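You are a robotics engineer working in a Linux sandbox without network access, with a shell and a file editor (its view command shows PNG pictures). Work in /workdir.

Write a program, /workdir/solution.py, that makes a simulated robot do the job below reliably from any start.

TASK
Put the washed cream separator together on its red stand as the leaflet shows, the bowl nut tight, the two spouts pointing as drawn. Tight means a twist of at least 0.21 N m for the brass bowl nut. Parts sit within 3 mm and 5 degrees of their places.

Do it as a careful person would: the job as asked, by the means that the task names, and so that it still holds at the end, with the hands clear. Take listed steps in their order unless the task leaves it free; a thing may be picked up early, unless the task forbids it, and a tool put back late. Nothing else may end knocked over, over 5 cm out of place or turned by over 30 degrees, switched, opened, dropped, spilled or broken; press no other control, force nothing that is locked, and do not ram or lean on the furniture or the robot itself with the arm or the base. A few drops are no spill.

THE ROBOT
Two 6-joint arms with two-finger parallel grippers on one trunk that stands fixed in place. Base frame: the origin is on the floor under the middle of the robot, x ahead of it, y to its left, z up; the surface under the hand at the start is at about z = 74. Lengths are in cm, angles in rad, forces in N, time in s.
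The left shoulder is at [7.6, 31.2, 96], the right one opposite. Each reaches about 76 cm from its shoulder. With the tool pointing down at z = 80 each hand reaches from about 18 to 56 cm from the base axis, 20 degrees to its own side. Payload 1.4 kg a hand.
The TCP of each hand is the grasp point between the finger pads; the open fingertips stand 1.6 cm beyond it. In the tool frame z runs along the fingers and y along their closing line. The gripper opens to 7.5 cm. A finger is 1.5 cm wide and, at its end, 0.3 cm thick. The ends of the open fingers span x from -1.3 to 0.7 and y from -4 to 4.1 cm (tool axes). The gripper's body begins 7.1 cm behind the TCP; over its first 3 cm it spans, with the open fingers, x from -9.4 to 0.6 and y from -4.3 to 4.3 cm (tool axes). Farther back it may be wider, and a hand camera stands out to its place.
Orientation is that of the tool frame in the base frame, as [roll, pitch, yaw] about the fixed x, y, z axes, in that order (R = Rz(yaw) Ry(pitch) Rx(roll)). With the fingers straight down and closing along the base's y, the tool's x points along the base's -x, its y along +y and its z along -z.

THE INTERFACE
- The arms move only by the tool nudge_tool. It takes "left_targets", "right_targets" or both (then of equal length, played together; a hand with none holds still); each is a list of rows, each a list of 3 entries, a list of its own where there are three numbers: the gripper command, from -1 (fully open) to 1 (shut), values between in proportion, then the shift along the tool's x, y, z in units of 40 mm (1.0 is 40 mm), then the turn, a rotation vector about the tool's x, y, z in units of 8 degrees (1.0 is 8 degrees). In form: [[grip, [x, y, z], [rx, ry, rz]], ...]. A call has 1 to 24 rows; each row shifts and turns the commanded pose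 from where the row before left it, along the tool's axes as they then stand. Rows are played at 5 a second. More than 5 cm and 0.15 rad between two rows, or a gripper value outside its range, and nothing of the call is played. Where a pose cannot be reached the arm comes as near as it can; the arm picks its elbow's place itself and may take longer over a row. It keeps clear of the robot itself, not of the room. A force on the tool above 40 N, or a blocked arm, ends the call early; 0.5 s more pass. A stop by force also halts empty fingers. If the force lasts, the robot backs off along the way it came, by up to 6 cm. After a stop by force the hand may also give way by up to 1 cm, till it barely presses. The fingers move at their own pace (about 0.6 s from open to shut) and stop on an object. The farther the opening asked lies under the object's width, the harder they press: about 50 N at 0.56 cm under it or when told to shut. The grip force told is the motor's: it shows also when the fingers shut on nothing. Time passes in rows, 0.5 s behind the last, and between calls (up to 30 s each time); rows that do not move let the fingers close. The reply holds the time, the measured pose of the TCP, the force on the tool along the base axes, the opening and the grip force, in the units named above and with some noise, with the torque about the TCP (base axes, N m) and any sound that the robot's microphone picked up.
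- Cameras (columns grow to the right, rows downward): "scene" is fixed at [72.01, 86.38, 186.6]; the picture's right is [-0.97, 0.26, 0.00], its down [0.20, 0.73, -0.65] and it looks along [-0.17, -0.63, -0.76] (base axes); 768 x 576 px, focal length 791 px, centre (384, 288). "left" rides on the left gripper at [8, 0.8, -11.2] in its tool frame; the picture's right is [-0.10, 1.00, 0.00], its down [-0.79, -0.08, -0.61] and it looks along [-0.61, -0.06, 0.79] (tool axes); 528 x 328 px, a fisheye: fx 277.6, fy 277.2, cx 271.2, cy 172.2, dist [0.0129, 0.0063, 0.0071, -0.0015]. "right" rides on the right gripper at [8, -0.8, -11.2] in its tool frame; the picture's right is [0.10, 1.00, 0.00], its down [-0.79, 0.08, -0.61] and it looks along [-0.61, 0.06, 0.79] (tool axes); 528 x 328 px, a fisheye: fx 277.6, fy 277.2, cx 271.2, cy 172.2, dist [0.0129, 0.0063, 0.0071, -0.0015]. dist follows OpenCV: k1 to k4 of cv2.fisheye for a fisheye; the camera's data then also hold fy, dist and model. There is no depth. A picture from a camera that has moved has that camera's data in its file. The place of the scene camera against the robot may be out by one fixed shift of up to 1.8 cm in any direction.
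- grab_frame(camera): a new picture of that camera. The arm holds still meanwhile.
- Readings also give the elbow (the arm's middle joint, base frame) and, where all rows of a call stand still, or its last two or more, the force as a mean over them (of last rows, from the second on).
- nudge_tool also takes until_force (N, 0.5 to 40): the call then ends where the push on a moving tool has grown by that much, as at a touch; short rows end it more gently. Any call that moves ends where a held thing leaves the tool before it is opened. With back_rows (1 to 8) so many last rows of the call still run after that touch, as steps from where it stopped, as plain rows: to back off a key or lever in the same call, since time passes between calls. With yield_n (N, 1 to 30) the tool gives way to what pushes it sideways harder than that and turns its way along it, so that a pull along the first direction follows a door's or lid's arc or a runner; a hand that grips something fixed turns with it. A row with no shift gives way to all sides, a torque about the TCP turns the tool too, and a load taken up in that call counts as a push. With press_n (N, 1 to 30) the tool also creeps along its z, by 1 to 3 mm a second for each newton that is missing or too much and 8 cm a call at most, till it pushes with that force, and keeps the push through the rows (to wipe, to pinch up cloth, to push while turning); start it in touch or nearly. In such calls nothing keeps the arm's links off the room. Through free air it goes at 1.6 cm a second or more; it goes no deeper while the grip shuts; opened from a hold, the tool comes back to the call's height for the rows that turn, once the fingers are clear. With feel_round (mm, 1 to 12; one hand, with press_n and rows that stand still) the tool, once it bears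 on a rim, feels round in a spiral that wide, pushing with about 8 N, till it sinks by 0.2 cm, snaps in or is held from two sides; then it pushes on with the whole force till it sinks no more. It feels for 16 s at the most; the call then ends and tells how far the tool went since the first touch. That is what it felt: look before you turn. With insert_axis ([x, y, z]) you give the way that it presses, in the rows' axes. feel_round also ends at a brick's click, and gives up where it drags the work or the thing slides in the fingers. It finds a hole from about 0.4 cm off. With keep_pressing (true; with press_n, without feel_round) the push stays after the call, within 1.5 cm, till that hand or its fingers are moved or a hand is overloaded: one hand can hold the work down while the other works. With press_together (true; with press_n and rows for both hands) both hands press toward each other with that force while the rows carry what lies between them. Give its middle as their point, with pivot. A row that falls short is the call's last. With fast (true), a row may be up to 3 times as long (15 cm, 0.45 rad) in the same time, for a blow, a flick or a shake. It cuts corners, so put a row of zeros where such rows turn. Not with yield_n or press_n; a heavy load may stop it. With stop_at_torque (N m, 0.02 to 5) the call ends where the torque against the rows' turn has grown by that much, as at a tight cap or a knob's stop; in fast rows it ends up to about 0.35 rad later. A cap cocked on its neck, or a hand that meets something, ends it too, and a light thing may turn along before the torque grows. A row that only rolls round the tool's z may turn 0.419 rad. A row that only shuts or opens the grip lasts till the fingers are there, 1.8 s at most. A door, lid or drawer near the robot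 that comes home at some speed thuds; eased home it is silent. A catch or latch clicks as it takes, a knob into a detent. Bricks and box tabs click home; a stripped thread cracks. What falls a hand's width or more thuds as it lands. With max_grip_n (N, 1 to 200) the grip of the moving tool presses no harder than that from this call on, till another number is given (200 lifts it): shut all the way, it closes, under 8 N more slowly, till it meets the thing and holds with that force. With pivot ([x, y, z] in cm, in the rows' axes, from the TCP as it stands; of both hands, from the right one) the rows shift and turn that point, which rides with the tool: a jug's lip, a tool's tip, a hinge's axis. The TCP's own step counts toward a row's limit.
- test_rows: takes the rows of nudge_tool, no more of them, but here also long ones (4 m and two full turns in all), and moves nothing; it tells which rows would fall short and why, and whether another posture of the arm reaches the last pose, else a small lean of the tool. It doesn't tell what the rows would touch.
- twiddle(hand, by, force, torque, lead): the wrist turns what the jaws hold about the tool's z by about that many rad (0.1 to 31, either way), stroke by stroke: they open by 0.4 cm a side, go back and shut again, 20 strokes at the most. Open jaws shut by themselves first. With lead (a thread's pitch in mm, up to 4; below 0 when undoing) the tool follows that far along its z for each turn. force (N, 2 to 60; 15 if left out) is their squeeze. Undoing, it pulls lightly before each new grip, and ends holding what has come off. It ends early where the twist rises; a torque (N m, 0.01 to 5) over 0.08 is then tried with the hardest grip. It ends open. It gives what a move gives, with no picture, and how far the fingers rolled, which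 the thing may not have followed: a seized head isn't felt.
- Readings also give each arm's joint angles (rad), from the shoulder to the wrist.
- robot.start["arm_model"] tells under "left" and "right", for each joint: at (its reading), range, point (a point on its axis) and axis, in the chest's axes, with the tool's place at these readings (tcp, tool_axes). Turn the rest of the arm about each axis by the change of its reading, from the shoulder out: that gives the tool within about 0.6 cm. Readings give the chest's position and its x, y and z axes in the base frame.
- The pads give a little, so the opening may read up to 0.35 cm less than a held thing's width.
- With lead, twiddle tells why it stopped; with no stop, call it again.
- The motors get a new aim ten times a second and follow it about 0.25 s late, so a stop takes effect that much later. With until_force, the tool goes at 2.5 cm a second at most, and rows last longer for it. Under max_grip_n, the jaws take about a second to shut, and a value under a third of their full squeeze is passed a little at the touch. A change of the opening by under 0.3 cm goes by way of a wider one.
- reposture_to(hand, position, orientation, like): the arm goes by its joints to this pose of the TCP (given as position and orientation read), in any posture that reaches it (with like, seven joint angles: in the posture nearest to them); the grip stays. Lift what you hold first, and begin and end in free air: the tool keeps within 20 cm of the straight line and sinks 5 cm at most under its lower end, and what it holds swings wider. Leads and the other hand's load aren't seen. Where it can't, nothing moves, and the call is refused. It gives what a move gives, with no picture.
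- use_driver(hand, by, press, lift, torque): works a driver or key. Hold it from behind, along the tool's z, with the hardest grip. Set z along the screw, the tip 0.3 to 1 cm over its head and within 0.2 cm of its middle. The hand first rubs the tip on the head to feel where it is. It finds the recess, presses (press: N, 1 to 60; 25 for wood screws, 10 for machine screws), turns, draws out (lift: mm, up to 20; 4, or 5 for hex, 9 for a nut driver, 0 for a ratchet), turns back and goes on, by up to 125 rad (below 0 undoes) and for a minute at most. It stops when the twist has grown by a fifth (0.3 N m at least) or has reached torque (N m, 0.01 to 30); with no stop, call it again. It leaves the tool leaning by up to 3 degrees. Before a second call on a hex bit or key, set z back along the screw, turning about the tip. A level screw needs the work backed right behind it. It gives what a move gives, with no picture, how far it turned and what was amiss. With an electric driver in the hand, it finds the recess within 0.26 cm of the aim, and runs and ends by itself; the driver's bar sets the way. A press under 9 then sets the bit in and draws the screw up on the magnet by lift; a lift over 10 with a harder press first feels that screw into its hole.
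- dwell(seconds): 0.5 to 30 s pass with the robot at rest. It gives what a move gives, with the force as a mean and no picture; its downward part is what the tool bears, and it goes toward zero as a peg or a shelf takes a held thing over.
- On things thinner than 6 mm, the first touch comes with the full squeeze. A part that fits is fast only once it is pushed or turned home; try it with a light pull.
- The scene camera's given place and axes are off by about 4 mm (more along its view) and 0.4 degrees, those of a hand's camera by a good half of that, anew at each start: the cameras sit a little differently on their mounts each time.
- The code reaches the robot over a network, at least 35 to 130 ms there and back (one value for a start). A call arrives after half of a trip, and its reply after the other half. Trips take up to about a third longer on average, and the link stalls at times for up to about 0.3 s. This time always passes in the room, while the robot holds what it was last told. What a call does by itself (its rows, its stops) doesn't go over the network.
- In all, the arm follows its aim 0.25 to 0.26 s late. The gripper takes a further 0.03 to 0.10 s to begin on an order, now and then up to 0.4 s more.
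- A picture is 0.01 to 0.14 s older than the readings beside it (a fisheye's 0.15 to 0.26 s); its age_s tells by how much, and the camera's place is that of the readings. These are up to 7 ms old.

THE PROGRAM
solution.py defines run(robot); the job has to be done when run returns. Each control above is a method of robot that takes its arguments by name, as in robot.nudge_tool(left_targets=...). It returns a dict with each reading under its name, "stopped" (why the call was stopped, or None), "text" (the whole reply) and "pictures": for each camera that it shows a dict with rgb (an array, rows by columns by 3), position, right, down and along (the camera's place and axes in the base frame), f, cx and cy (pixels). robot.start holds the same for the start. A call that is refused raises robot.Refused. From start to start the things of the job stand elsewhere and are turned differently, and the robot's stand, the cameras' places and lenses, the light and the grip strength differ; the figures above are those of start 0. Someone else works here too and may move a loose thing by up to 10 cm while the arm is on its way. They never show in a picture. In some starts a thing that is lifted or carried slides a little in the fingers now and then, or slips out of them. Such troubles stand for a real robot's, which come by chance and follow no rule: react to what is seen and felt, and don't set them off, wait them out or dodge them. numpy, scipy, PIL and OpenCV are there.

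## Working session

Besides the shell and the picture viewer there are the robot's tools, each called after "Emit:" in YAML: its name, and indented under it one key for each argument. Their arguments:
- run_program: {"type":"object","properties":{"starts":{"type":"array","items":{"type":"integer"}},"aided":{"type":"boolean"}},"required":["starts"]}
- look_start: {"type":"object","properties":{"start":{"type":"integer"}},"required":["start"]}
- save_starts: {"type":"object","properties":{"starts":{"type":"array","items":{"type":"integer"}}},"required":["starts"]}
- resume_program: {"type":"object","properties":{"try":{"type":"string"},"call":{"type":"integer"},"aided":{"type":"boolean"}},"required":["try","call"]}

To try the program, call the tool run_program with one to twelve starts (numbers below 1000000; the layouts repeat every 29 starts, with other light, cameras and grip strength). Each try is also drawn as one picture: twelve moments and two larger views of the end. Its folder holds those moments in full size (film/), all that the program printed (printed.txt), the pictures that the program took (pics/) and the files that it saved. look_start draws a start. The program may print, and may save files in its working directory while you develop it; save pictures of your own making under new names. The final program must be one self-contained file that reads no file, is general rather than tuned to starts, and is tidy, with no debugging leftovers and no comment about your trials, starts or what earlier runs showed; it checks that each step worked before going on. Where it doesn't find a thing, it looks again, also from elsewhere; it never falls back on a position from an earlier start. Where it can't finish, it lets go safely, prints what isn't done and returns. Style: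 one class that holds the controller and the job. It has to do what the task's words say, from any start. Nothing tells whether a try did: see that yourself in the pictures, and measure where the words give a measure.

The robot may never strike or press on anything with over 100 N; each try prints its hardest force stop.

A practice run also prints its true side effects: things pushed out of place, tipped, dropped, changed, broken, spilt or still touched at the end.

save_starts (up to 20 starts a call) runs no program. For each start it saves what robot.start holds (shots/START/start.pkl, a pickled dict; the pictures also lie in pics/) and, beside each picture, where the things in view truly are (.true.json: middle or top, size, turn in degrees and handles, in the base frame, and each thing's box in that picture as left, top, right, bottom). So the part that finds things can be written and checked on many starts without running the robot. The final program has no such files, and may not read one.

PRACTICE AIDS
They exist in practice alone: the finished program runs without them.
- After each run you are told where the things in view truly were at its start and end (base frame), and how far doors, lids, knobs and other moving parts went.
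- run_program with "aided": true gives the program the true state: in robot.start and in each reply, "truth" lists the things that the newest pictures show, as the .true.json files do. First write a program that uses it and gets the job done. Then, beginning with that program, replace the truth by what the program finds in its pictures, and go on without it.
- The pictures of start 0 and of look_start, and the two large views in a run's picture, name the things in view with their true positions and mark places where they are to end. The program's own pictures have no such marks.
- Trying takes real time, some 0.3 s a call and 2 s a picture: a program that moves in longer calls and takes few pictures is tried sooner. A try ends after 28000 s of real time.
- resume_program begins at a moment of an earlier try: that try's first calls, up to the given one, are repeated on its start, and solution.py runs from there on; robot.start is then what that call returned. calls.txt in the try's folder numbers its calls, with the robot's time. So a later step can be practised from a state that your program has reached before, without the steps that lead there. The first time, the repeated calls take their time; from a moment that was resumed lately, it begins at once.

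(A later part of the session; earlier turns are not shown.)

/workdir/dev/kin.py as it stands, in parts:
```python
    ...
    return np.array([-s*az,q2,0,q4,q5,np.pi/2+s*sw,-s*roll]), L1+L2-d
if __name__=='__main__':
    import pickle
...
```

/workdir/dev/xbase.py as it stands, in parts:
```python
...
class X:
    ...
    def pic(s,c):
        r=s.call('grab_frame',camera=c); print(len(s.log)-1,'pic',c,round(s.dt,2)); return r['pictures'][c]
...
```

Emit:
run_program:
  starts: [5]
  aided: true

```text
start 5: the program ran to its end; ended at 31 s after 34 calls; force stops 0; side effects: none; picture: runs/004_start5/film.png
truly, at the start (base frame, cm): bowl base middle [48.2, -12.8, 78.4], turned 62.0 degrees; black sealing ring middle [31.8, 5.8, 75.6], turned -80.0 degrees; disc holder middle [32.8, -5.8, 76.3], turned 18.0 degrees; silver disc middle [30.4, 40.9, 77.7], turned -89.0 degrees; silver disc middle [30.5, 32.5, 77.7], turned -89.0 degrees; silver disc middle [30.9, 15.7, 77.7], turned -89.0 degrees; silver disc middle [38.8, 41.1, 77.7], turned -89.0 degrees; silver disc middle [38.9, 32.7, 77.7], turned -89.0 degrees; silver disc middle [39.1, 24.3, 77.7], turned -89.0 degrees; brass disc middle [30.7, 24.1, 78.2], turned -89.0 degrees; bowl hood middle [60.6, 5.4, 77.0], turned -150.0 degrees; white milk spout middle [54.9, 28.0, 77.3], turned 89.0 degrees; yellow cream spout middle [38.1, -32.6, 76.0], turned 10.0 degrees; blue float chamber middle [62.6, -13.6, 75.8], turned 77.0 degrees; orange float middle [52.9, -26.3, 75.0], turned -127.0 degrees; milk tank middle [70.0, -33.3, 78.2], turned -8.0 degrees
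truly, at the end (base frame, cm): bowl base middle [48.2, -12.8, 78.4], turned 62.0 degrees; black sealing ring middle [31.8, 5.8, 75.6], turned -80.0 degrees; disc holder middle [32.8, -5.8, 76.3], turned 18.0 degrees; silver disc middle [30.4, 40.9, 77.7], turned -89.0 degrees; silver disc middle [30.5, 32.5, 77.7], turned -89.0 degrees; silver disc middle [30.9, 15.7, 77.7], turned -89.0 degrees; silver disc middle [38.8, 41.1, 77.7], turned -89.0 degrees; silver disc middle [38.9, 32.7, 77.7], turned -89.0 degrees; silver disc middle [39.1, 24.3, 77.7], turned -89.0 degrees; brass disc middle [30.7, 24.1, 78.2], turned -89.0 degrees; bowl hood middle [60.6, 5.4, 77.0], turned -150.0 degrees; white milk spout middle [54.9, 28.0, 77.3], turned 89.0 degrees; yellow cream spout middle [38.1, -32.6, 76.0], turned 10.0 degrees; blue float chamber middle [62.6, -13.6, 75.8], turned 77.0 degrees; orange float middle [52.9, -26.3, 75.0], turned -127.0 degrees; milk tank middle [70.0, -33.3, 78.2], turned -8.0 degrees
 (row 6: the arm would meet the other arm; short by 1.6 cm and 0.052 rad)
right_position: [25.7, -8.99, 99.55]
right_orientation: [-3.088, -0.016, 3.122]
right_wrist_force: [1.7, -4.7, 1.2]
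right_ft_torque: [0.49, 0.1, -0.59]
right_width: 7.42
right_grip_force: 0.0
right_joint angles: [0.73, 0.227, 0.0, 1.515, 1.449, 1.599, 0.749]
right_elbow: [11.88, -24.53, 121.64]
left joints allow a turn about the tool's z of: [0.0, -2.094]
the left forearm leant on something, up to 5 N
chest position: [-0.01, 0.0, 95.99]
chest axes: [[1.0, 0.0, 0.0], [0.0, 1.0, 0.0], [0.0, 0.0, 1.0]]
19 go left t 17.6 cmd [ 25.  42. 102.] err [-1.67  1.33  0.32] [ 0.3 -0.   3.6] F [-2.2, -2.3, -3.3] T [0.01, 0.0, 0.08] w 7.5 0.2 stop None pics [] 1.61
view [ 30.2 -10.3  85.6] [ 0.68  0.75  0.    1.42  1.33  1.57 -0.  ] 8.7
20 go right t 19.5 cmd [ 30.22 -10.26  85.56] err [0.09 0.27 0.12] [ 0.2  0.  -0.4] F [-2.0, -1.5, 2.0] T [0.0, 0.0, -0.04] w 7.49 0.1 stop None pics [] 1.3
21 pic right 2.52
view [ 40.1 -16.2  88.1] [ 0.38  0.59  0.    1.45  1.1   1.57 -0.  ] 9.2
22 go right t 21.2 cmd [ 40.15 -16.18  88.13] err [ 0.1  -0.07 -0.05] [-0.5  0.2  0. ] F [4.8, 2.2, -0.7] T [-0.04, 0.02, -0.01] w 7.49 0.0 stop None pics [] 1.12
23 pic right 1.34
view [ 32.8 -32.5  87.1] [-0.09  0.49  0.    1.74  1.18  1.57  0.  ] 13.8
24 go right t 23.1 cmd [ 32.85 -32.52  87.06] err [ 0.1  -0.11 -0.2 ] [ 0.  -0.3 -0.2] F [0.8, -0.7, 0.6] T [-0.05, -0.04, -0.04] w 7.49 0.1 stop None pics [] 0.91
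25 pic right 1.35
view [ 45.7 -26.6  82.2] [0.08 0.7  0.   1.51 0.84 1.57 0.  ] 10.1
26 go right t 24.7 cmd [ 45.74 -26.62  82.15] err [-0.17  0.13  0.29] [ 0.1  0.  -0.1] F [6.0, -0.9, -1.3] T [0.07, 0.09, 0.05] w 7.49 0.0 stop None pics [] 0.91
27 pic right 1.19
view [ 53.4 -16.7  83. ] [0.27 0.89 0.   1.13 0.86 1.57 0.  ] 5.0
28 go right t 26.4 cmd [ 53.36 -16.71  82.99] err [-0.12 -0.03  0.31] [ 0.2 -0.3 -0. ] F [-6.7, -2.0, -0.9] T [0.02, -0.02, 0.0] w 7.49 0.0 stop None pics [] 1.0
29 pic right 1.15
view [ 56.8 -32.4  87.4] [-0.05  0.97  0.    0.82  1.1   1.57  0.  ] 2.1
30 go right t 28.3 cmd [ 56.83 -32.38  87.41] err [0.2  0.26 0.12] [-0.1 -0.6  0.2] F [-7.2, -0.6, -1.4] T [0.0, -0.04, 0.03] w 7.49 0.1 stop None pics [] 0.93
31 pic right 1.19
view [40.7 -3.7 91.3] [ 0.65  0.92  0.    0.76  1.46  1.57 -0.  ] 1.8
32 go right t 30.9 cmd [40.73 -3.74 91.34] err [0.11 0.16 0.3 ] [ 0.2 -0.4  0.2] F [-7.6, -4.7, -2.7] T [-0.01, -0.06, 0.03] w 7.49 0.1 stop None pics [] 1.43
33 pic right 1.44
34 pic scene 1.05
```

```bash
cd /workdir/runs/004_start5; ls . pics | head -70 | tr '\n' ' '; cat printed.txt | cut -c1-260 | head -70; head -c 900 calls.txt
```

```text
.: calls.txt film film.png log.pkl pics printed.txt solution.py  pics: 000_left.json 000_left.png 000_right.json 000_right.png 000_scene.json 000_scene.png 007_left.json 007_left.png 009_left.json 009_left.png 011_left.json 011_left.png 013_left.json 013_left.png 016_left.json 016_left.png 018_left.json 018_left.png 020_left.json 020_left.png 024_right.json 024_right.png 026_right.json 026_right.png 029_right.json 029_right.png 031_right.json 031_right.png 033_right.json 033_right.png 036_right.json 036_right.png 038_right.json 038_right.png 039_scene.json 039_scene.png dict_keys(['stopped', 'text', 'time_s', 'left_position',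 'left_orientation', 'left_wrist_force', 'left_ft_torque', 'left_width', 'left_grip_force', 'left_joint angles', 'left_elbow', 'right_position', 'right_orientation', 'right_wrist_force', 'right_ft_torque'
['Refused', 'start']
1 go left t 0.8 cmd [ 27.81  18.51 102.64] err [-0.01  0.01  0.  ] [0. 0. 0.] F [0.8, -0.4, 0.4] T [0.01, -0.02, -0.01] w 7.5 0.1 stop None pics [] 0.53
2 go left t 1.6 cmd [ 27.81  18.51 102.64] err [-0.01  0.01  0.  ] [0. 0. 0.] F [-1.4, 0.0, -0.7] T [-0.01, 0.0, -0.01] w 7.5 0.2 stop None pics [] 0.48
3 go right t 2.4 cmd [26.26 -7.82 99.42] err [0. 0. 0.] [0. 0. 0.] F [-0.1, 0.1, -0.9] T [-0.03, -0.02, 0.0] w 7.51 0.0 stop None pics [] 0.55
4 go right t 3.3 cmd [26.26 -7.82 99.42] err [0. 0. 0.] [0. 0. 0.] F [0.8, -0.7, -0.2] T [-0.04, -0.04, 0.03] w 7.51 0.0 stop None pics [] 0.52
time_s: 3.3
left_position: [27.8, 18.52, 102.64]
left_orientation: [3.133, -0.004, 3.134]
left_wrist_force: [0.6, -0.2, -0.5]
left_mean force: [-0.37, -0.42, 0.31]
left_ft_torque: [0.02, 0.0, -0.04]
left_width: 7.5
left_grip_force: 0.1
left_joint angles: [0.417, 0.073, 0.0, 1.566, 1.51, 1.578, 0.41]
left_elbow: [9.48, 28.55, 122.27]
right_position: [26.26, -7.82, 99.42]
right_orientation: [-3.142, 0.005, -3.136]
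right_wrist_force: [0.8, -0.7, -0.2]
right_mean force: [-0.18, -0.33, -0.46]
right_ft_torque: [-0.04, -0.04, 0.03]
right_width: 7.51
right_grip_force: 0.0
right_joint angles: [0.735, 0.227, 0.0, 1.515, 1.396, 1.574, 0.73]
right_elbow: [11.88, -24.53, 121.64]
right joints allow a turn about the tool's z of: [1.222, -2.967]
chest position: [-0.01, 0.0, 95.99]
chest axes: [[1.0, 0.0, 0.0], [0.0, 1.0, 0.0], [0.0, 0.0, 1.0]]
view [38.6  6.9 94.5] [ 0.62  0.71  0.    1.    1.43  1.57 -0.  ] 3.7
5 go left t 5.1 cmd [38.59  6.95 94.5 ] err [-0.11  0.21  0.41] [0.1 0.  0.3] F [-4.4, 4.3, -2.2] T [0.02, 0.01, 0.02] w 7.5 0.1 stop None pics [] 1.19
6 pic left 1.65
view [40.6  5.6 88.5] [0.62 0.64 0.   1.35 0.98 1.57 0.  ] 7.7
7 go left t 6.3 cmd [40.56  5.55 88.49] err [ 0.05 -0.    0.2 ] [0.3 0.3 0.1] F [4.9, -3.9, 0.3] T [0.0, 0.09, 0.02] w 7.5 0.0 stop None pics [] 0.76
8 pic left 1.54
view [50.4  9.8 85.2] [ 0.43  0.86  0.    1.11  0.92  1.57 -0.  ] 4.8
9 go left t 7.8 cmd [50.44  9.8  85.2 ] err [-0.15  0.06  0.45] [0.1 0.1 0.3] F [-6.6, 2.6, -0.7] T [0.01, 0.0, 0.04] w 7.5 0.0 stop None pics [] 0.83
10 pic left 1.35
view [45.  28.4 88.1] [0.04 0.59 0.   1.44 1.02 1.57 0.  ] 9.0
11 go left t 9.7 cmd [45.01 28.41 88.09] err [-0.03 -0.07 -0.12] [ 0.3 -0.3  0.5] F [5.5, 0.3, 0.3] T [0.01, -0.06, 0.06] w 7.5 0.0 stop None pics [] 0.96
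12 pic left 1.38
view [33.4 18.4 90.6] [0.4  0.46 0.   1.6  1.26 1.57 0.  ] 11.4
13 go left t 11.3 cmd [33.37 18.39 90.56] err [ 0.06 -0.01 -0.13] [ 0.2 -0.2 -0.3] F [2.3, -1.6, -0.1] T [0.03, -0.05, 0.0] w 7.5 0.0 stop None pics [] 0.98
14 pic left 2.24
view [30.2 30.  91.4] [-0.    0.41  0.    1.71  1.37  1.57 -0.  ] 13.4
15 go left t 12.9 cmd [30.2  30.   91.37] err [ 0.06 -0.05 -0.11] [-0.  -0.   0.5] F [1.5, 0.6, -0.6] T [0.03, -0.04, 0.06] w 7.5 0.1 stop None pics [] 1.05
16 pic left 1.35
view [29.4  8.4 85.6] [0.75 0.77 0.   1.38 1.34 1.57 0.  ] 8.1
17 go left t 14.9 cmd [29.37  8.43 85.56] err [0.33 1.66 0.17] [-0.1 -0.1  3.6] F [-5.4, 7.5, 0.0] T [-0.09, 0.0, 0.04] w 7.5 0.1 stop None pics [] 1.3
18 pic left 1.28
time_s: 14.9
left_position: [29.7, 10.09, 85.73]
left_orientation: [3.142, -0.346, 2.459]
left_wrist_force: [-5.4, 7.5, 0.0]
left_ft_torque: [-0.09, 0.0, 0.04]
left_width: 7.5
left_grip_force: 0.1
left_joint angles: [0.695, 0.73, 0.0, 1.438, 1.319, 1.566, 0.012]
left_elbow: [20.86, 17.45, 115.83]
left hand out of reach, approached as far as the arm can: row 6 (row 6: the arm would meet the other arm; short by 1.6 cm and 0.052 rad)
right_position: [25.7, -8.99, 99.55]
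right_orientation: [-3.088, -0.016, 3.122]
right_wrist_force: [1.7, -4.7, 1.2]
right_ft_torque: [0.49, 0.1, -0.59]
right_width: 7.42
right_grip_force: 0.0
right_joint angles: [0.73, 0.227, 0.0, 1.515, 1.449, 1.599, 0.749]
right_elbow: [11.88, -24.53, 121.64]
left joints allow a turn about the tool's z of: [0.0, -2.094]
the left forearm leant on something, up to 5 N
chest position: [-0.01, 0.0, 95.99]
1 0.8 s nudge_tool
2 1.6 s nudge_tool
3 2.4 s nudge_tool
4 3.3 s nudge_tool
5 5.1 s nudge_tool
6 5.1 s grab_frame
7 6.3 s nudge_tool
8 6.4 s grab_frame
9 7.8 s nudge_tool
10 7.9 s grab_frame
11 9.7 s nudge_tool
12 9.7 s grab_frame
13 11.3 s nudge_tool
14 11.4 s grab_frame
15 12.9 s nudge_tool
16 13.0 s grab_frame
17 14.9 s nudge_tool
18 15.0 s grab_frame
19 17.6 s nudge_tool
20 19.5 s nudge_tool
21 19.6 s grab_frame
22 21.2 s nudge_tool
23 21.3 s grab_frame
24 23.1 s nudge_tool
25 23.1 s grab_frame
26 24.7 s nudge_tool
27 24.8 s grab_frame
28 26.4 s nudge_tool
29 26.5 s grab_frame
30 28.3 s nudge_tool
31 28.3 s grab_frame
32 30.9 s nudge_tool
33 31.0 s grab_frame
34 31.3 s grab_frame
```

```bash
cd /workdir; cat > dev/mont.py <<'E'
import sys,cv2,numpy as np
def mont(ims,out,cols=3,sc=1.):
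    ims=[cv2.resize(i,None,fx=sc,fy=sc,interpolation=cv2.INTER_CUBIC if sc>1 else cv2.INTER_AREA) for i in ims]
    h=max(i.shape[0] for i in ims); w=max(i.shape[1] for i in ims)
    ims=[cv2.copyMakeBorder(i,0,h-i.shape[0],0,w-i.shape[1],0) for i in ims]
    while len(ims)%cols: ims.append(ims[0]*0)
    cv2.imwrite(out,np.vstack([np.hstack(ims[i:i+cols]) for i in range(0,len(ims),cols)]),[1,90])
if __name__=='__main__':
    ims=[]
    for f in sys.argv[3:]:
        i=cv2.imread(f); cv2.putText(i,f.split('/')[-1][:-4],(4,14),0,.5,(0,255,255),1); ims.append(i)
    mont(ims,'/workdir/v/a.jpg',int(sys.argv[1]),float(sys.argv[2]))
E
cd runs/004_start5/pics; python3 /workdir/dev/mont.py 3 1 007_left.png 009_left.png 011_left.png 013_left.png 016_left.png 018_left.png 020_left.png 024_right.png 026_right.png 029_right.png 031_right.png 033_right.png 036_right.png 038_right.png
```

```text
(no output)
```

View /workdir/v/a.jpg

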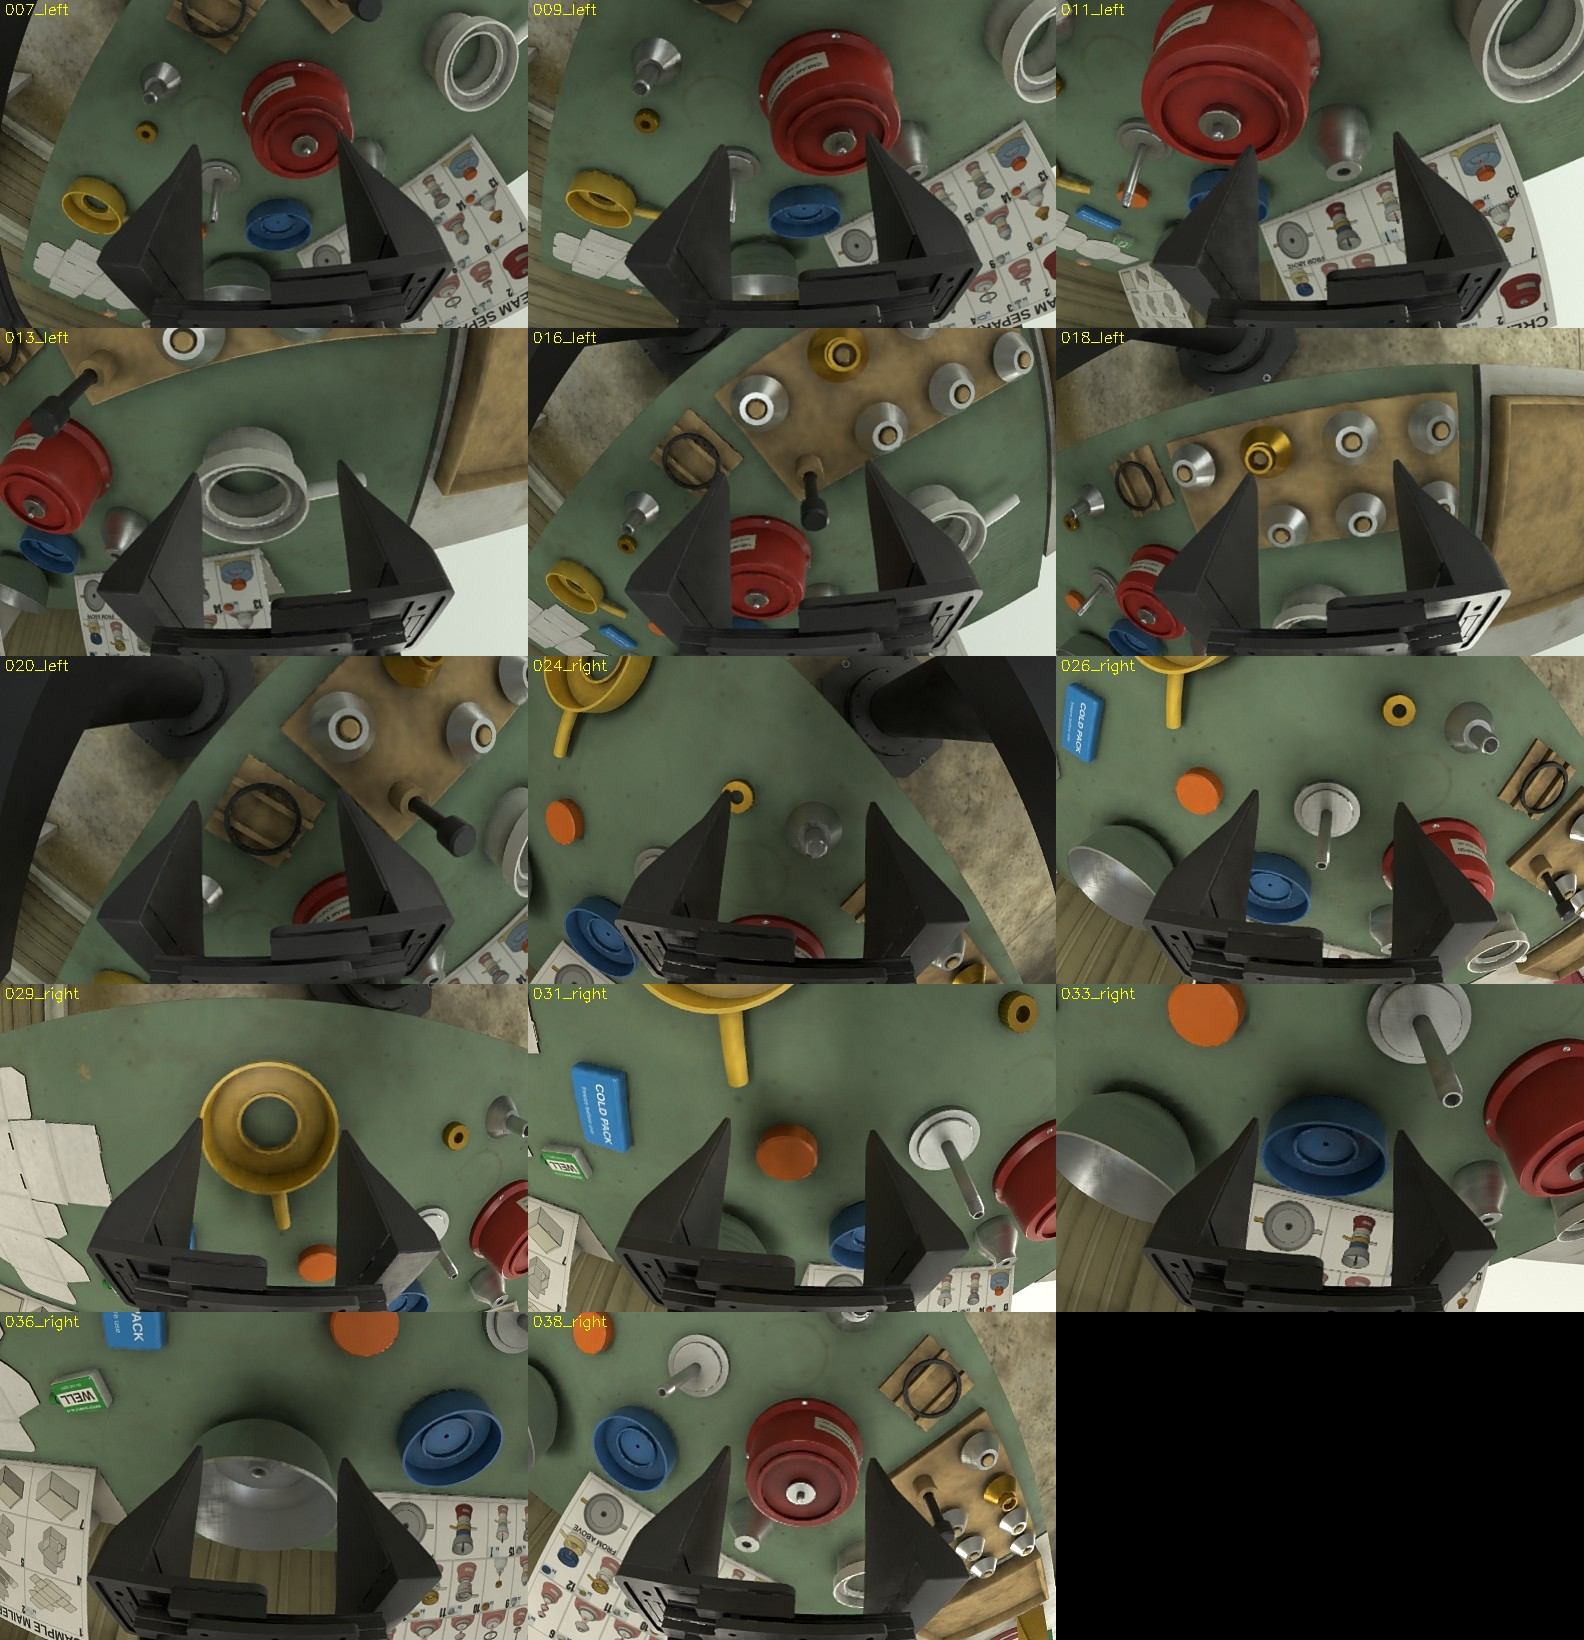

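```bash
cd /workdir/runs/004_start5/pics; python3 -c "
import sys; sys.path.insert(0,'/workdir/dev')
from mont import *
def c(f,x,y,r):
    i=cv2.copyMakeBorder(cv2.imread(f),200,200,200,200,0)[200+y-r:200+y+r,200+x-r:200+x+r]
    i=(255*(i/255.)**.7).astype(np.uint8)
    return cv2.resize(i[::-1,::-1],(390,390),interpolation=cv2.INTER_CUBIC)
mont([c('011_left.png',170,90,95),c('011_left.png',163,127,35),c('009_left.png',305,100,80),c('038_right.png',272,180,35),
c('033_right.png',370,60,70),c('031_right.png',425,175,65),c('026_right.png',418,78,40),c('009_left.png',125,68,40),
c('011_left.png',285,140,45),c('020_left.png',262,158,65),c('020_left.png',430,160,55),c('020_left.png',340,68,45),
c('018_left.png',210,125,35),c('031_right.png',490,28,28),c('013_left.png',270,160,90),c('029_right.png',270,160,95),
c('033_right.png',270,160,70),c('036_right.png',265,170,85),c('031_right.png',258,167,40),c('013_left.png',65,70,55)],'/workdir/v/a.jpg',4)"
```

```text
(no output)
```

View /workdir/v/a.jpg

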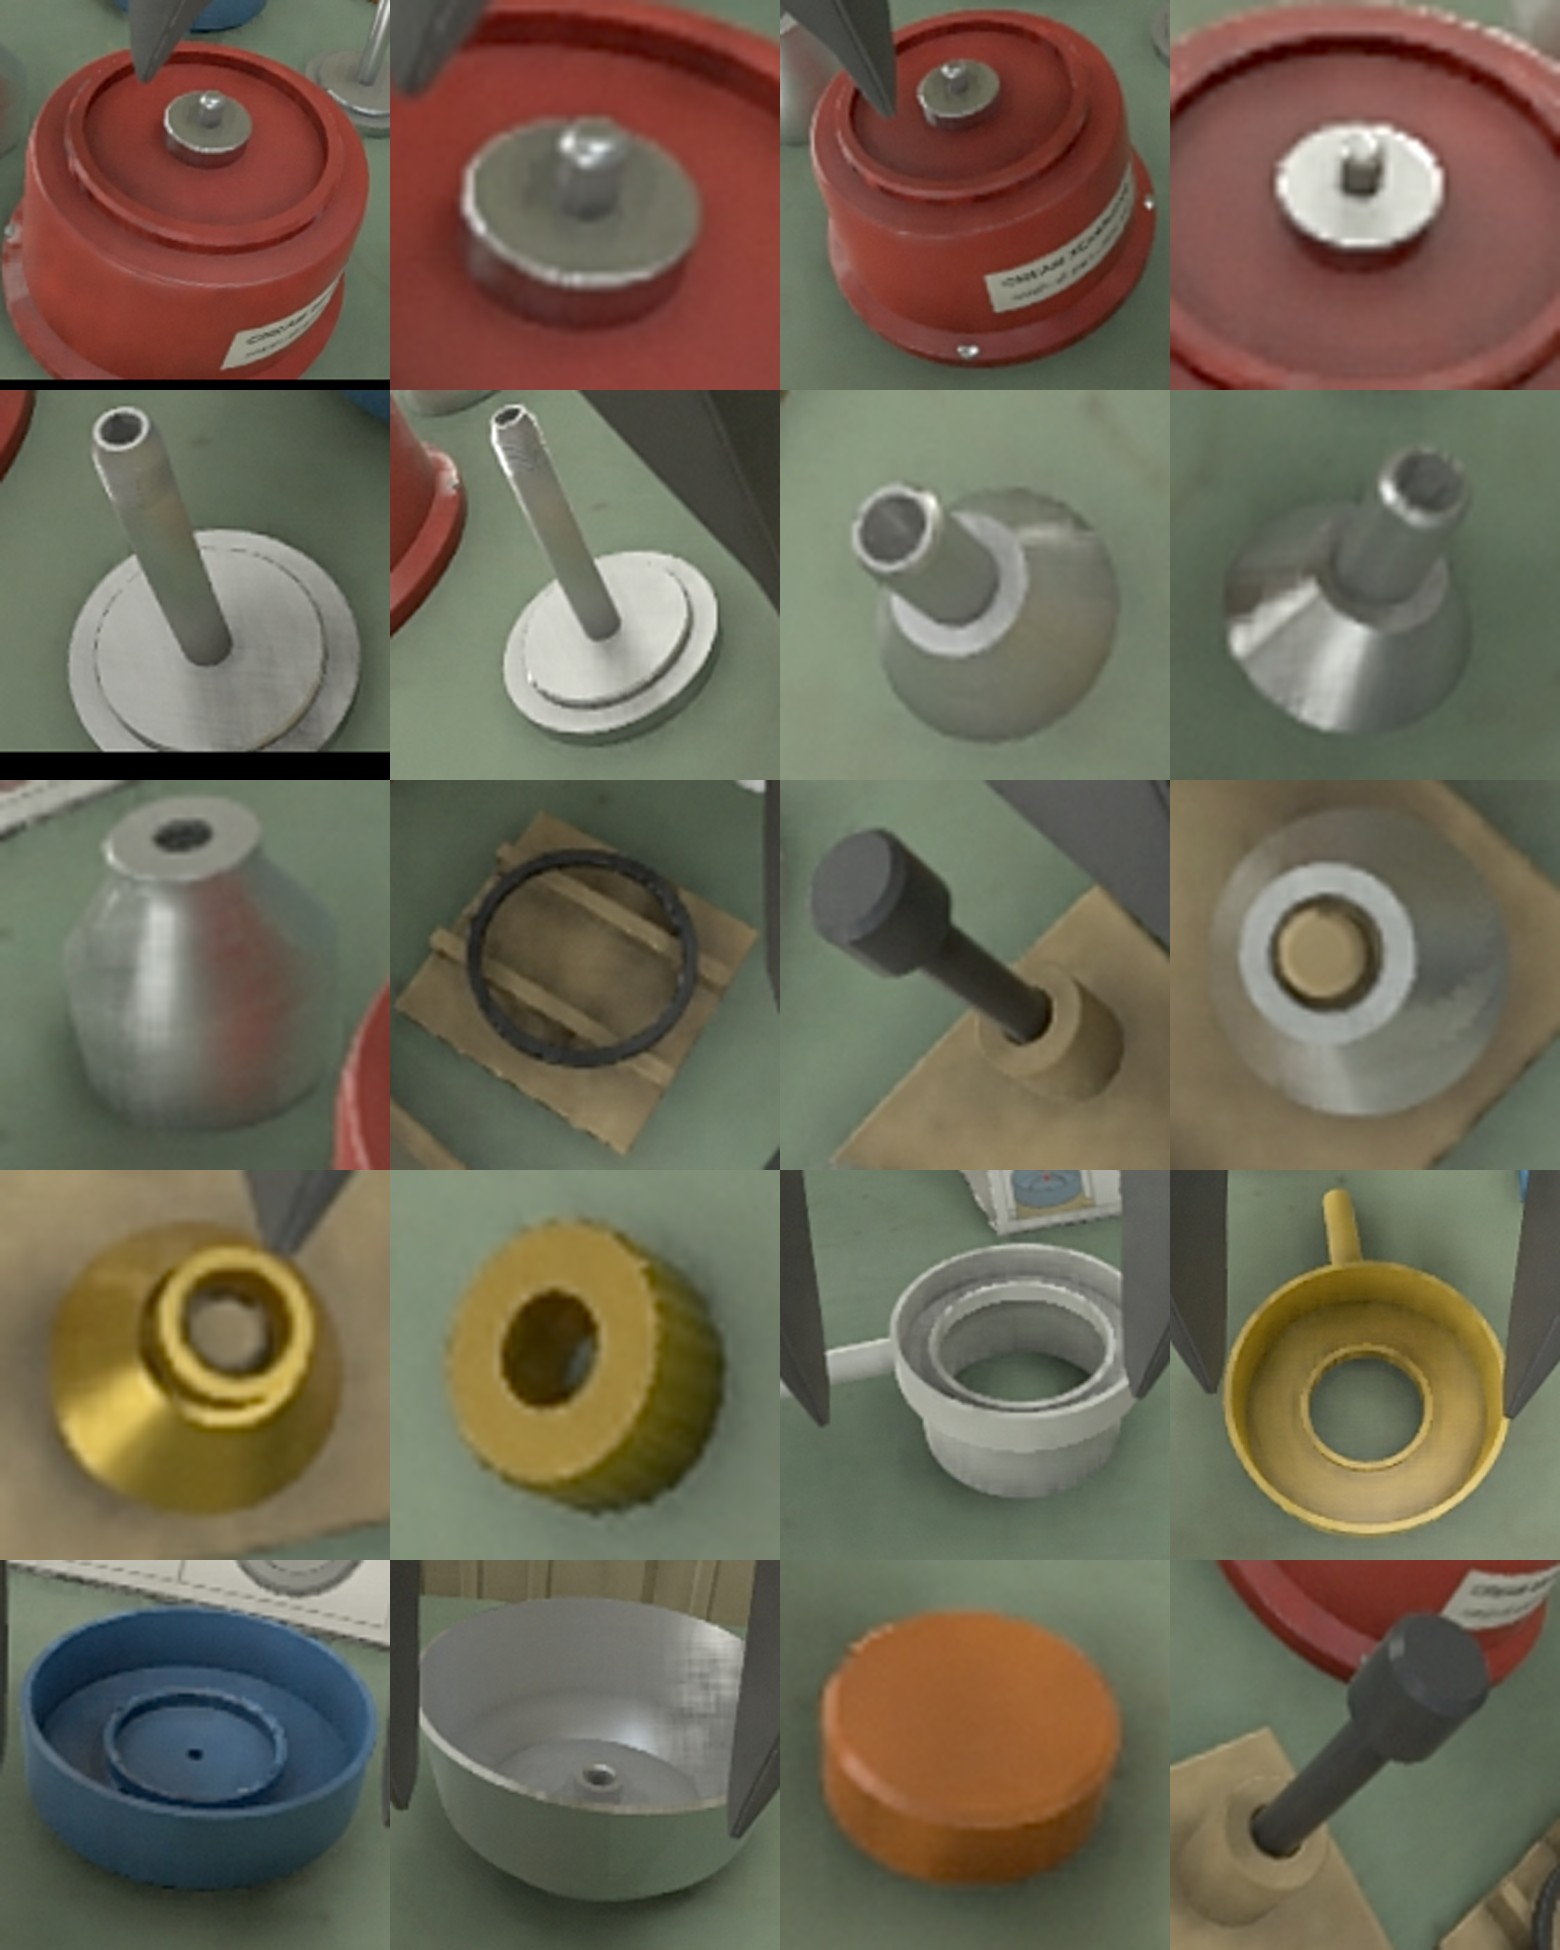

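```bash
cd /workdir/dev; cat > vis.py <<'E'
import cv2
class Cam:
    def __init__(s,pic):
        s.C=np.array(pic['position'],float)
        s.R=Rot.from_matrix(np.array([pic['right'],pic['down'],pic['along']]).T).as_matrix()
        s.f=np.array([pic['f'],pic.get('fy',pic['f'])]); s.c=np.array([pic['cx'],pic['cy']])+PIXOFF
        s.k=pic.get('dist'); s.rgb=pic['rgb']; s.h,s.w=s.rgb.shape[:2]
    def px(s,Q):
        if s.k is None: return Q[...,:2]/np.maximum(Q[...,2:],1e-3)*s.f+s.c
        r=np.hypot(Q[...,0],Q[...,1])+1e-9; t=np.arctan2(r,Q[...,2]); u=t*t; k=s.k
        return Q[...,:2]*(t*(1+u*(k[0]+u*(k[1]+u*(k[2]+u*k[3]))))/r)[...,None]*s.f+s.c
    def project(s,P): return s.px((P-s.C)@s.R)
    def ray(s,uv):
        a=(np.asarray(uv,float)-s.c)/s.f
        if s.k is None: d=np.concatenate([a,np.ones_like(a[...,:1])],-1)
        else:
            r=np.hypot(a[...,0],a[...,1])+1e-9; t=r.copy(); k=s.k
            for _ in range(6): u=t*t; t=r/(1+u*(k[0]+u*(k[1]+u*(k[2]+u*k[3]))))
            d=np.concatenate([a*(np.sin(t)/r)[...,None],np.cos(t)[...,None]],-1)
        return d@s.R.T
    def hit(s,uv,z):
        d=s.ray(uv); return s.C+d*((z-s.C[2])/d[...,2])[...,None]
PIXOFF=-.5
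def blocked(prof,P,C,eps=.06):
    """does the segment P->C cut the solid of revolution? (part frame)"""
    D=C-P; L=np.linalg.norm(D,axis=1)[:,None]; D=D/L
    a0=prof[:-1]; d=prof[1:]-a0
    dz=np.where(np.abs(d[:,1])<1e-3,1e-3,d[:,1]); k=d[:,0]/dz
    r0=a0[:,0]+k*(P[:,2:]-a0[:,1]); r1=k*D[:,2:]
    A=(D[:,:2]**2).sum(1)[:,None]-r1**2; B=(P[:,:2]*D[:,:2]).sum(1)[:,None]-r0*r1; Cc=(P[:,:2]**2).sum(1)[:,None]-r0**2
    disc=B*B-A*Cc; sq=np.sqrt(np.maximum(disc,0)); A=np.where(np.abs(A)<1e-12,1e-12,A); out=np.zeros(len(P),bool)
    for sg in (-1,1):
        t=(-B+sg*sq)/A; u=(P[:,2:]+t*D[:,2:]-a0[:,1])/dz
        out|=((disc>0)&(t>eps)&(t<L)&(u>=0)&(u<=1)).any(1)
    return out
def edges(prof,marks,C,sp):
    """visible edge samples: (i,j,u,phi) with point=(1-u)*prof[i]+u*prof[j] at azimuth phi; P, tangent T"""
    I=[];J=[];U=[];PH=[]; az=np.arctan2(C[1],C[0]); rc=np.hypot(C[0],C[1])
    for i in marks:
        n=int(max(12,2*np.pi*prof[i,0]/sp)); PH.append(az+np.arange(n)*2*np.pi/n); I+= [i]*n; J+=[i]*n; U.append(np.zeros(n))
    for i in range(len(prof)-1):
        d=prof[i+1]-prof[i]; L=np.hypot(*d)
        if d[1]<.25 or L<.3 or prof[i,0]<.01: continue
        c=(prof[i,0]+d[0]/d[1]*(C[2]-prof[i,1]))/max(rc,1e-6)
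        if abs(c)<1:
            n=int(max(1,L/sp))
            for sg in (-1,1): PH.append(np.full(n,az+sg*np.arccos(c))); I+=[i]*n; J+=[i+1]*n; U.append((np.arange(n)+.5)/n)
    I=np.array(I);J=np.array(J);U=np.concatenate(U);PH=np.concatenate(PH)
    P=epts(prof,I,J,U,PH); d=prof[J]-prof[I]; c,s_=np.cos(PH),np.sin(PH)
    T=np.where((I==J)[:,None],np.stack([-s_,c,0*c],1),np.stack([d[:,0]*c,d[:,0]*s_,d[:,1]],1))
    Pt=P+np.where((I==J)[:,None],0,.02*np.stack([c,s_,0*c],1))
    v=~blocked(prof,Pt,C)
    T=T/np.linalg.norm(T,axis=1)[:,None]
    return I[v],J[v],U[v],PH[v],P[v],T[v]
def epts(prof,I,J,U,PH):
    q=prof[I]*(1-U[:,None])+prof[J]*U[:,None]
    return np.stack([q[:,0]*np.cos(PH),q[:,0]*np.sin(PH),q[:,1]],1)
def sample(img,uv):
    sh=uv.shape[:-1]; m=uv.reshape(-1,2).astype(np.float32); n=len(m); pad=(-n)%512
    m=np.vstack([m,np.zeros((pad,2),np.float32)]).reshape(-1,512,2)
    o=cv2.remap(img,m,None,cv2.INTER_LINEAR,borderMode=cv2.BORDER_REPLICATE)
    return o.reshape(n+pad,-1)[:n].reshape(*sh,-1)
E
cat > models0.py <<'E'
# profiles run counter-clockwise: bottom outward, up the outside, inward over the top
M={
'stand':[(0,0),(7.5,0),(7.5,.7),(6.7,.7),(6.2,6.5),(5.2,6.6),(5.2,7.2),(4.7,7.2),(4.7,6.6),(1.5,6.6),(1.5,7.4),(.35,7.4),(.35,8.3),(0,8.4)],
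'bowl base':[(0,0),(3.5,0),(3.5,.8),(2.8,.8),(2.8,1.2),(.6,1.2),(.6,8.3),(.45,8.8),(.33,8.8),(.33,7),(0,7)],
'black sealing ring':[(2.9,0),(3.3,0),(3.3,.5),(2.9,.5),(2.9,0)],
'disc holder':[(0,0),(2.7,0),(1.5,1.8),(.85,1.8),(.85,4.6),(.65,4.6),(.65,1),(0,1)],
'silver disc':[(0,0),(2.7,0),(1.5,1.8),(.95,1.8),(.95,1),(0,1)],
'brass disc':[(0,0),(2.7,0),(1.5,1.8),(1.3,1.8),(1.3,2.8),(.95,2.8),(.95,1),(0,1)],
'bowl hood':[(0,0),(3.2,0),(3.2,3),(1.6,5.5),(1.7,6),(.65,6),(.65,4),(0,4)],
'white milk spout':[(4.3,0),(4.6,0),(4.6,4.4),(5.8,4.4),(5.8,6.6),(5.5,6.6),(5.5,4.8),(4.4,4.8),(4.4,5.8),(4.1,5.8),(4.1,4.4),(4.3,0)],
'yellow cream spout':[(2.5,0),(5.3,0),(5.8,.8),(5.8,4),(5.5,4),(5.5,1),(2.8,1),(2.8,1.5),(2.5,1.5),(2.5,0)],
'blue float chamber':[(0,0),(5.3,0),(5.8,.6),(5.8,3.6),(5.5,3.6),(5.5,.5),(3.1,.5),(3.1,1.2),(2.8,1.2),(2.8,.5),(0,.5)],
'orange float':[(0,0),(2.6,0),(2.6,2),(0,2)],
'milk tank':[(0,0),(5.3,0),(8.2,3.5),(8.5,8.5),(8.2,8.5),(7.9,3.6),(5.2,.5),(1,.5),(1,2),(.6,2),(.6,.5),(0,.5)],
'nut':[(0,0),(1.5,0),(1.5,1.5),(.6,1.5),(.6,0.1),(0,0.1)],
'plug':[(0,0),(.55,0),(.55,7),(1.1,7),(1.1,9),(0,9)],
}
E
cat > dv.py <<'E'
import pickle,json,glob,sys
exec(open('/workdir/dev/kin.py').read().split("if __name__")[0]); exec(open('/workdir/dev/vis.py').read())
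from mont import mont
def draw(cam,things,M,sc=2,box=None,col=(0,255,255)):
    im=cv2.resize(cam.rgb[...,::-1],None,fx=sc,fy=sc,interpolation=cv2.INTER_CUBIC)
    for n,p in things:
        prof=np.array(M[n],float); P=edges(prof,[i for i in range(len(prof)) if prof[i,0]>.05],cam.C-p,np.linalg.norm(cam.C-p)/cam.f[0]*8/sc)[4]+p
        for u in (cam.project(P)+.5)*sc-.5:
            if 0<=u[0]<im.shape[1]-1 and 0<=u[1]<im.shape[0]-1: im[int(round(u[1])),int(round(u[0]))]=col
    return im
E
cat > t1.py <<'E'
from dv import *
from models0 import M
log=pickle.load(open('../runs/004_start5/log.pkl','rb'))
T=log[0][2]['truth']; print(T[0] if isinstance(T,list) else T)
th=[(t['name'],np.array(t['centre'][:2]+t['foot_top_z'][:1])) for t in T]
ims=[]
for i in (6,14,23,33):
    ims.append(draw(Cam(list(log[i][2]['pictures'].values())[0]),th,M,1.5))
mont(ims,'../v/a.jpg',2)
E
python3 t1.py
```

```text
{'name': 'bowl base', 'centre': [48.2, -12.8, 78.4], 'size': [7.0, 7.0, 8.8], 'yaw': 62.0, 'tilt': 0, 'foot_top_z': [74.0, 82.8]}
```

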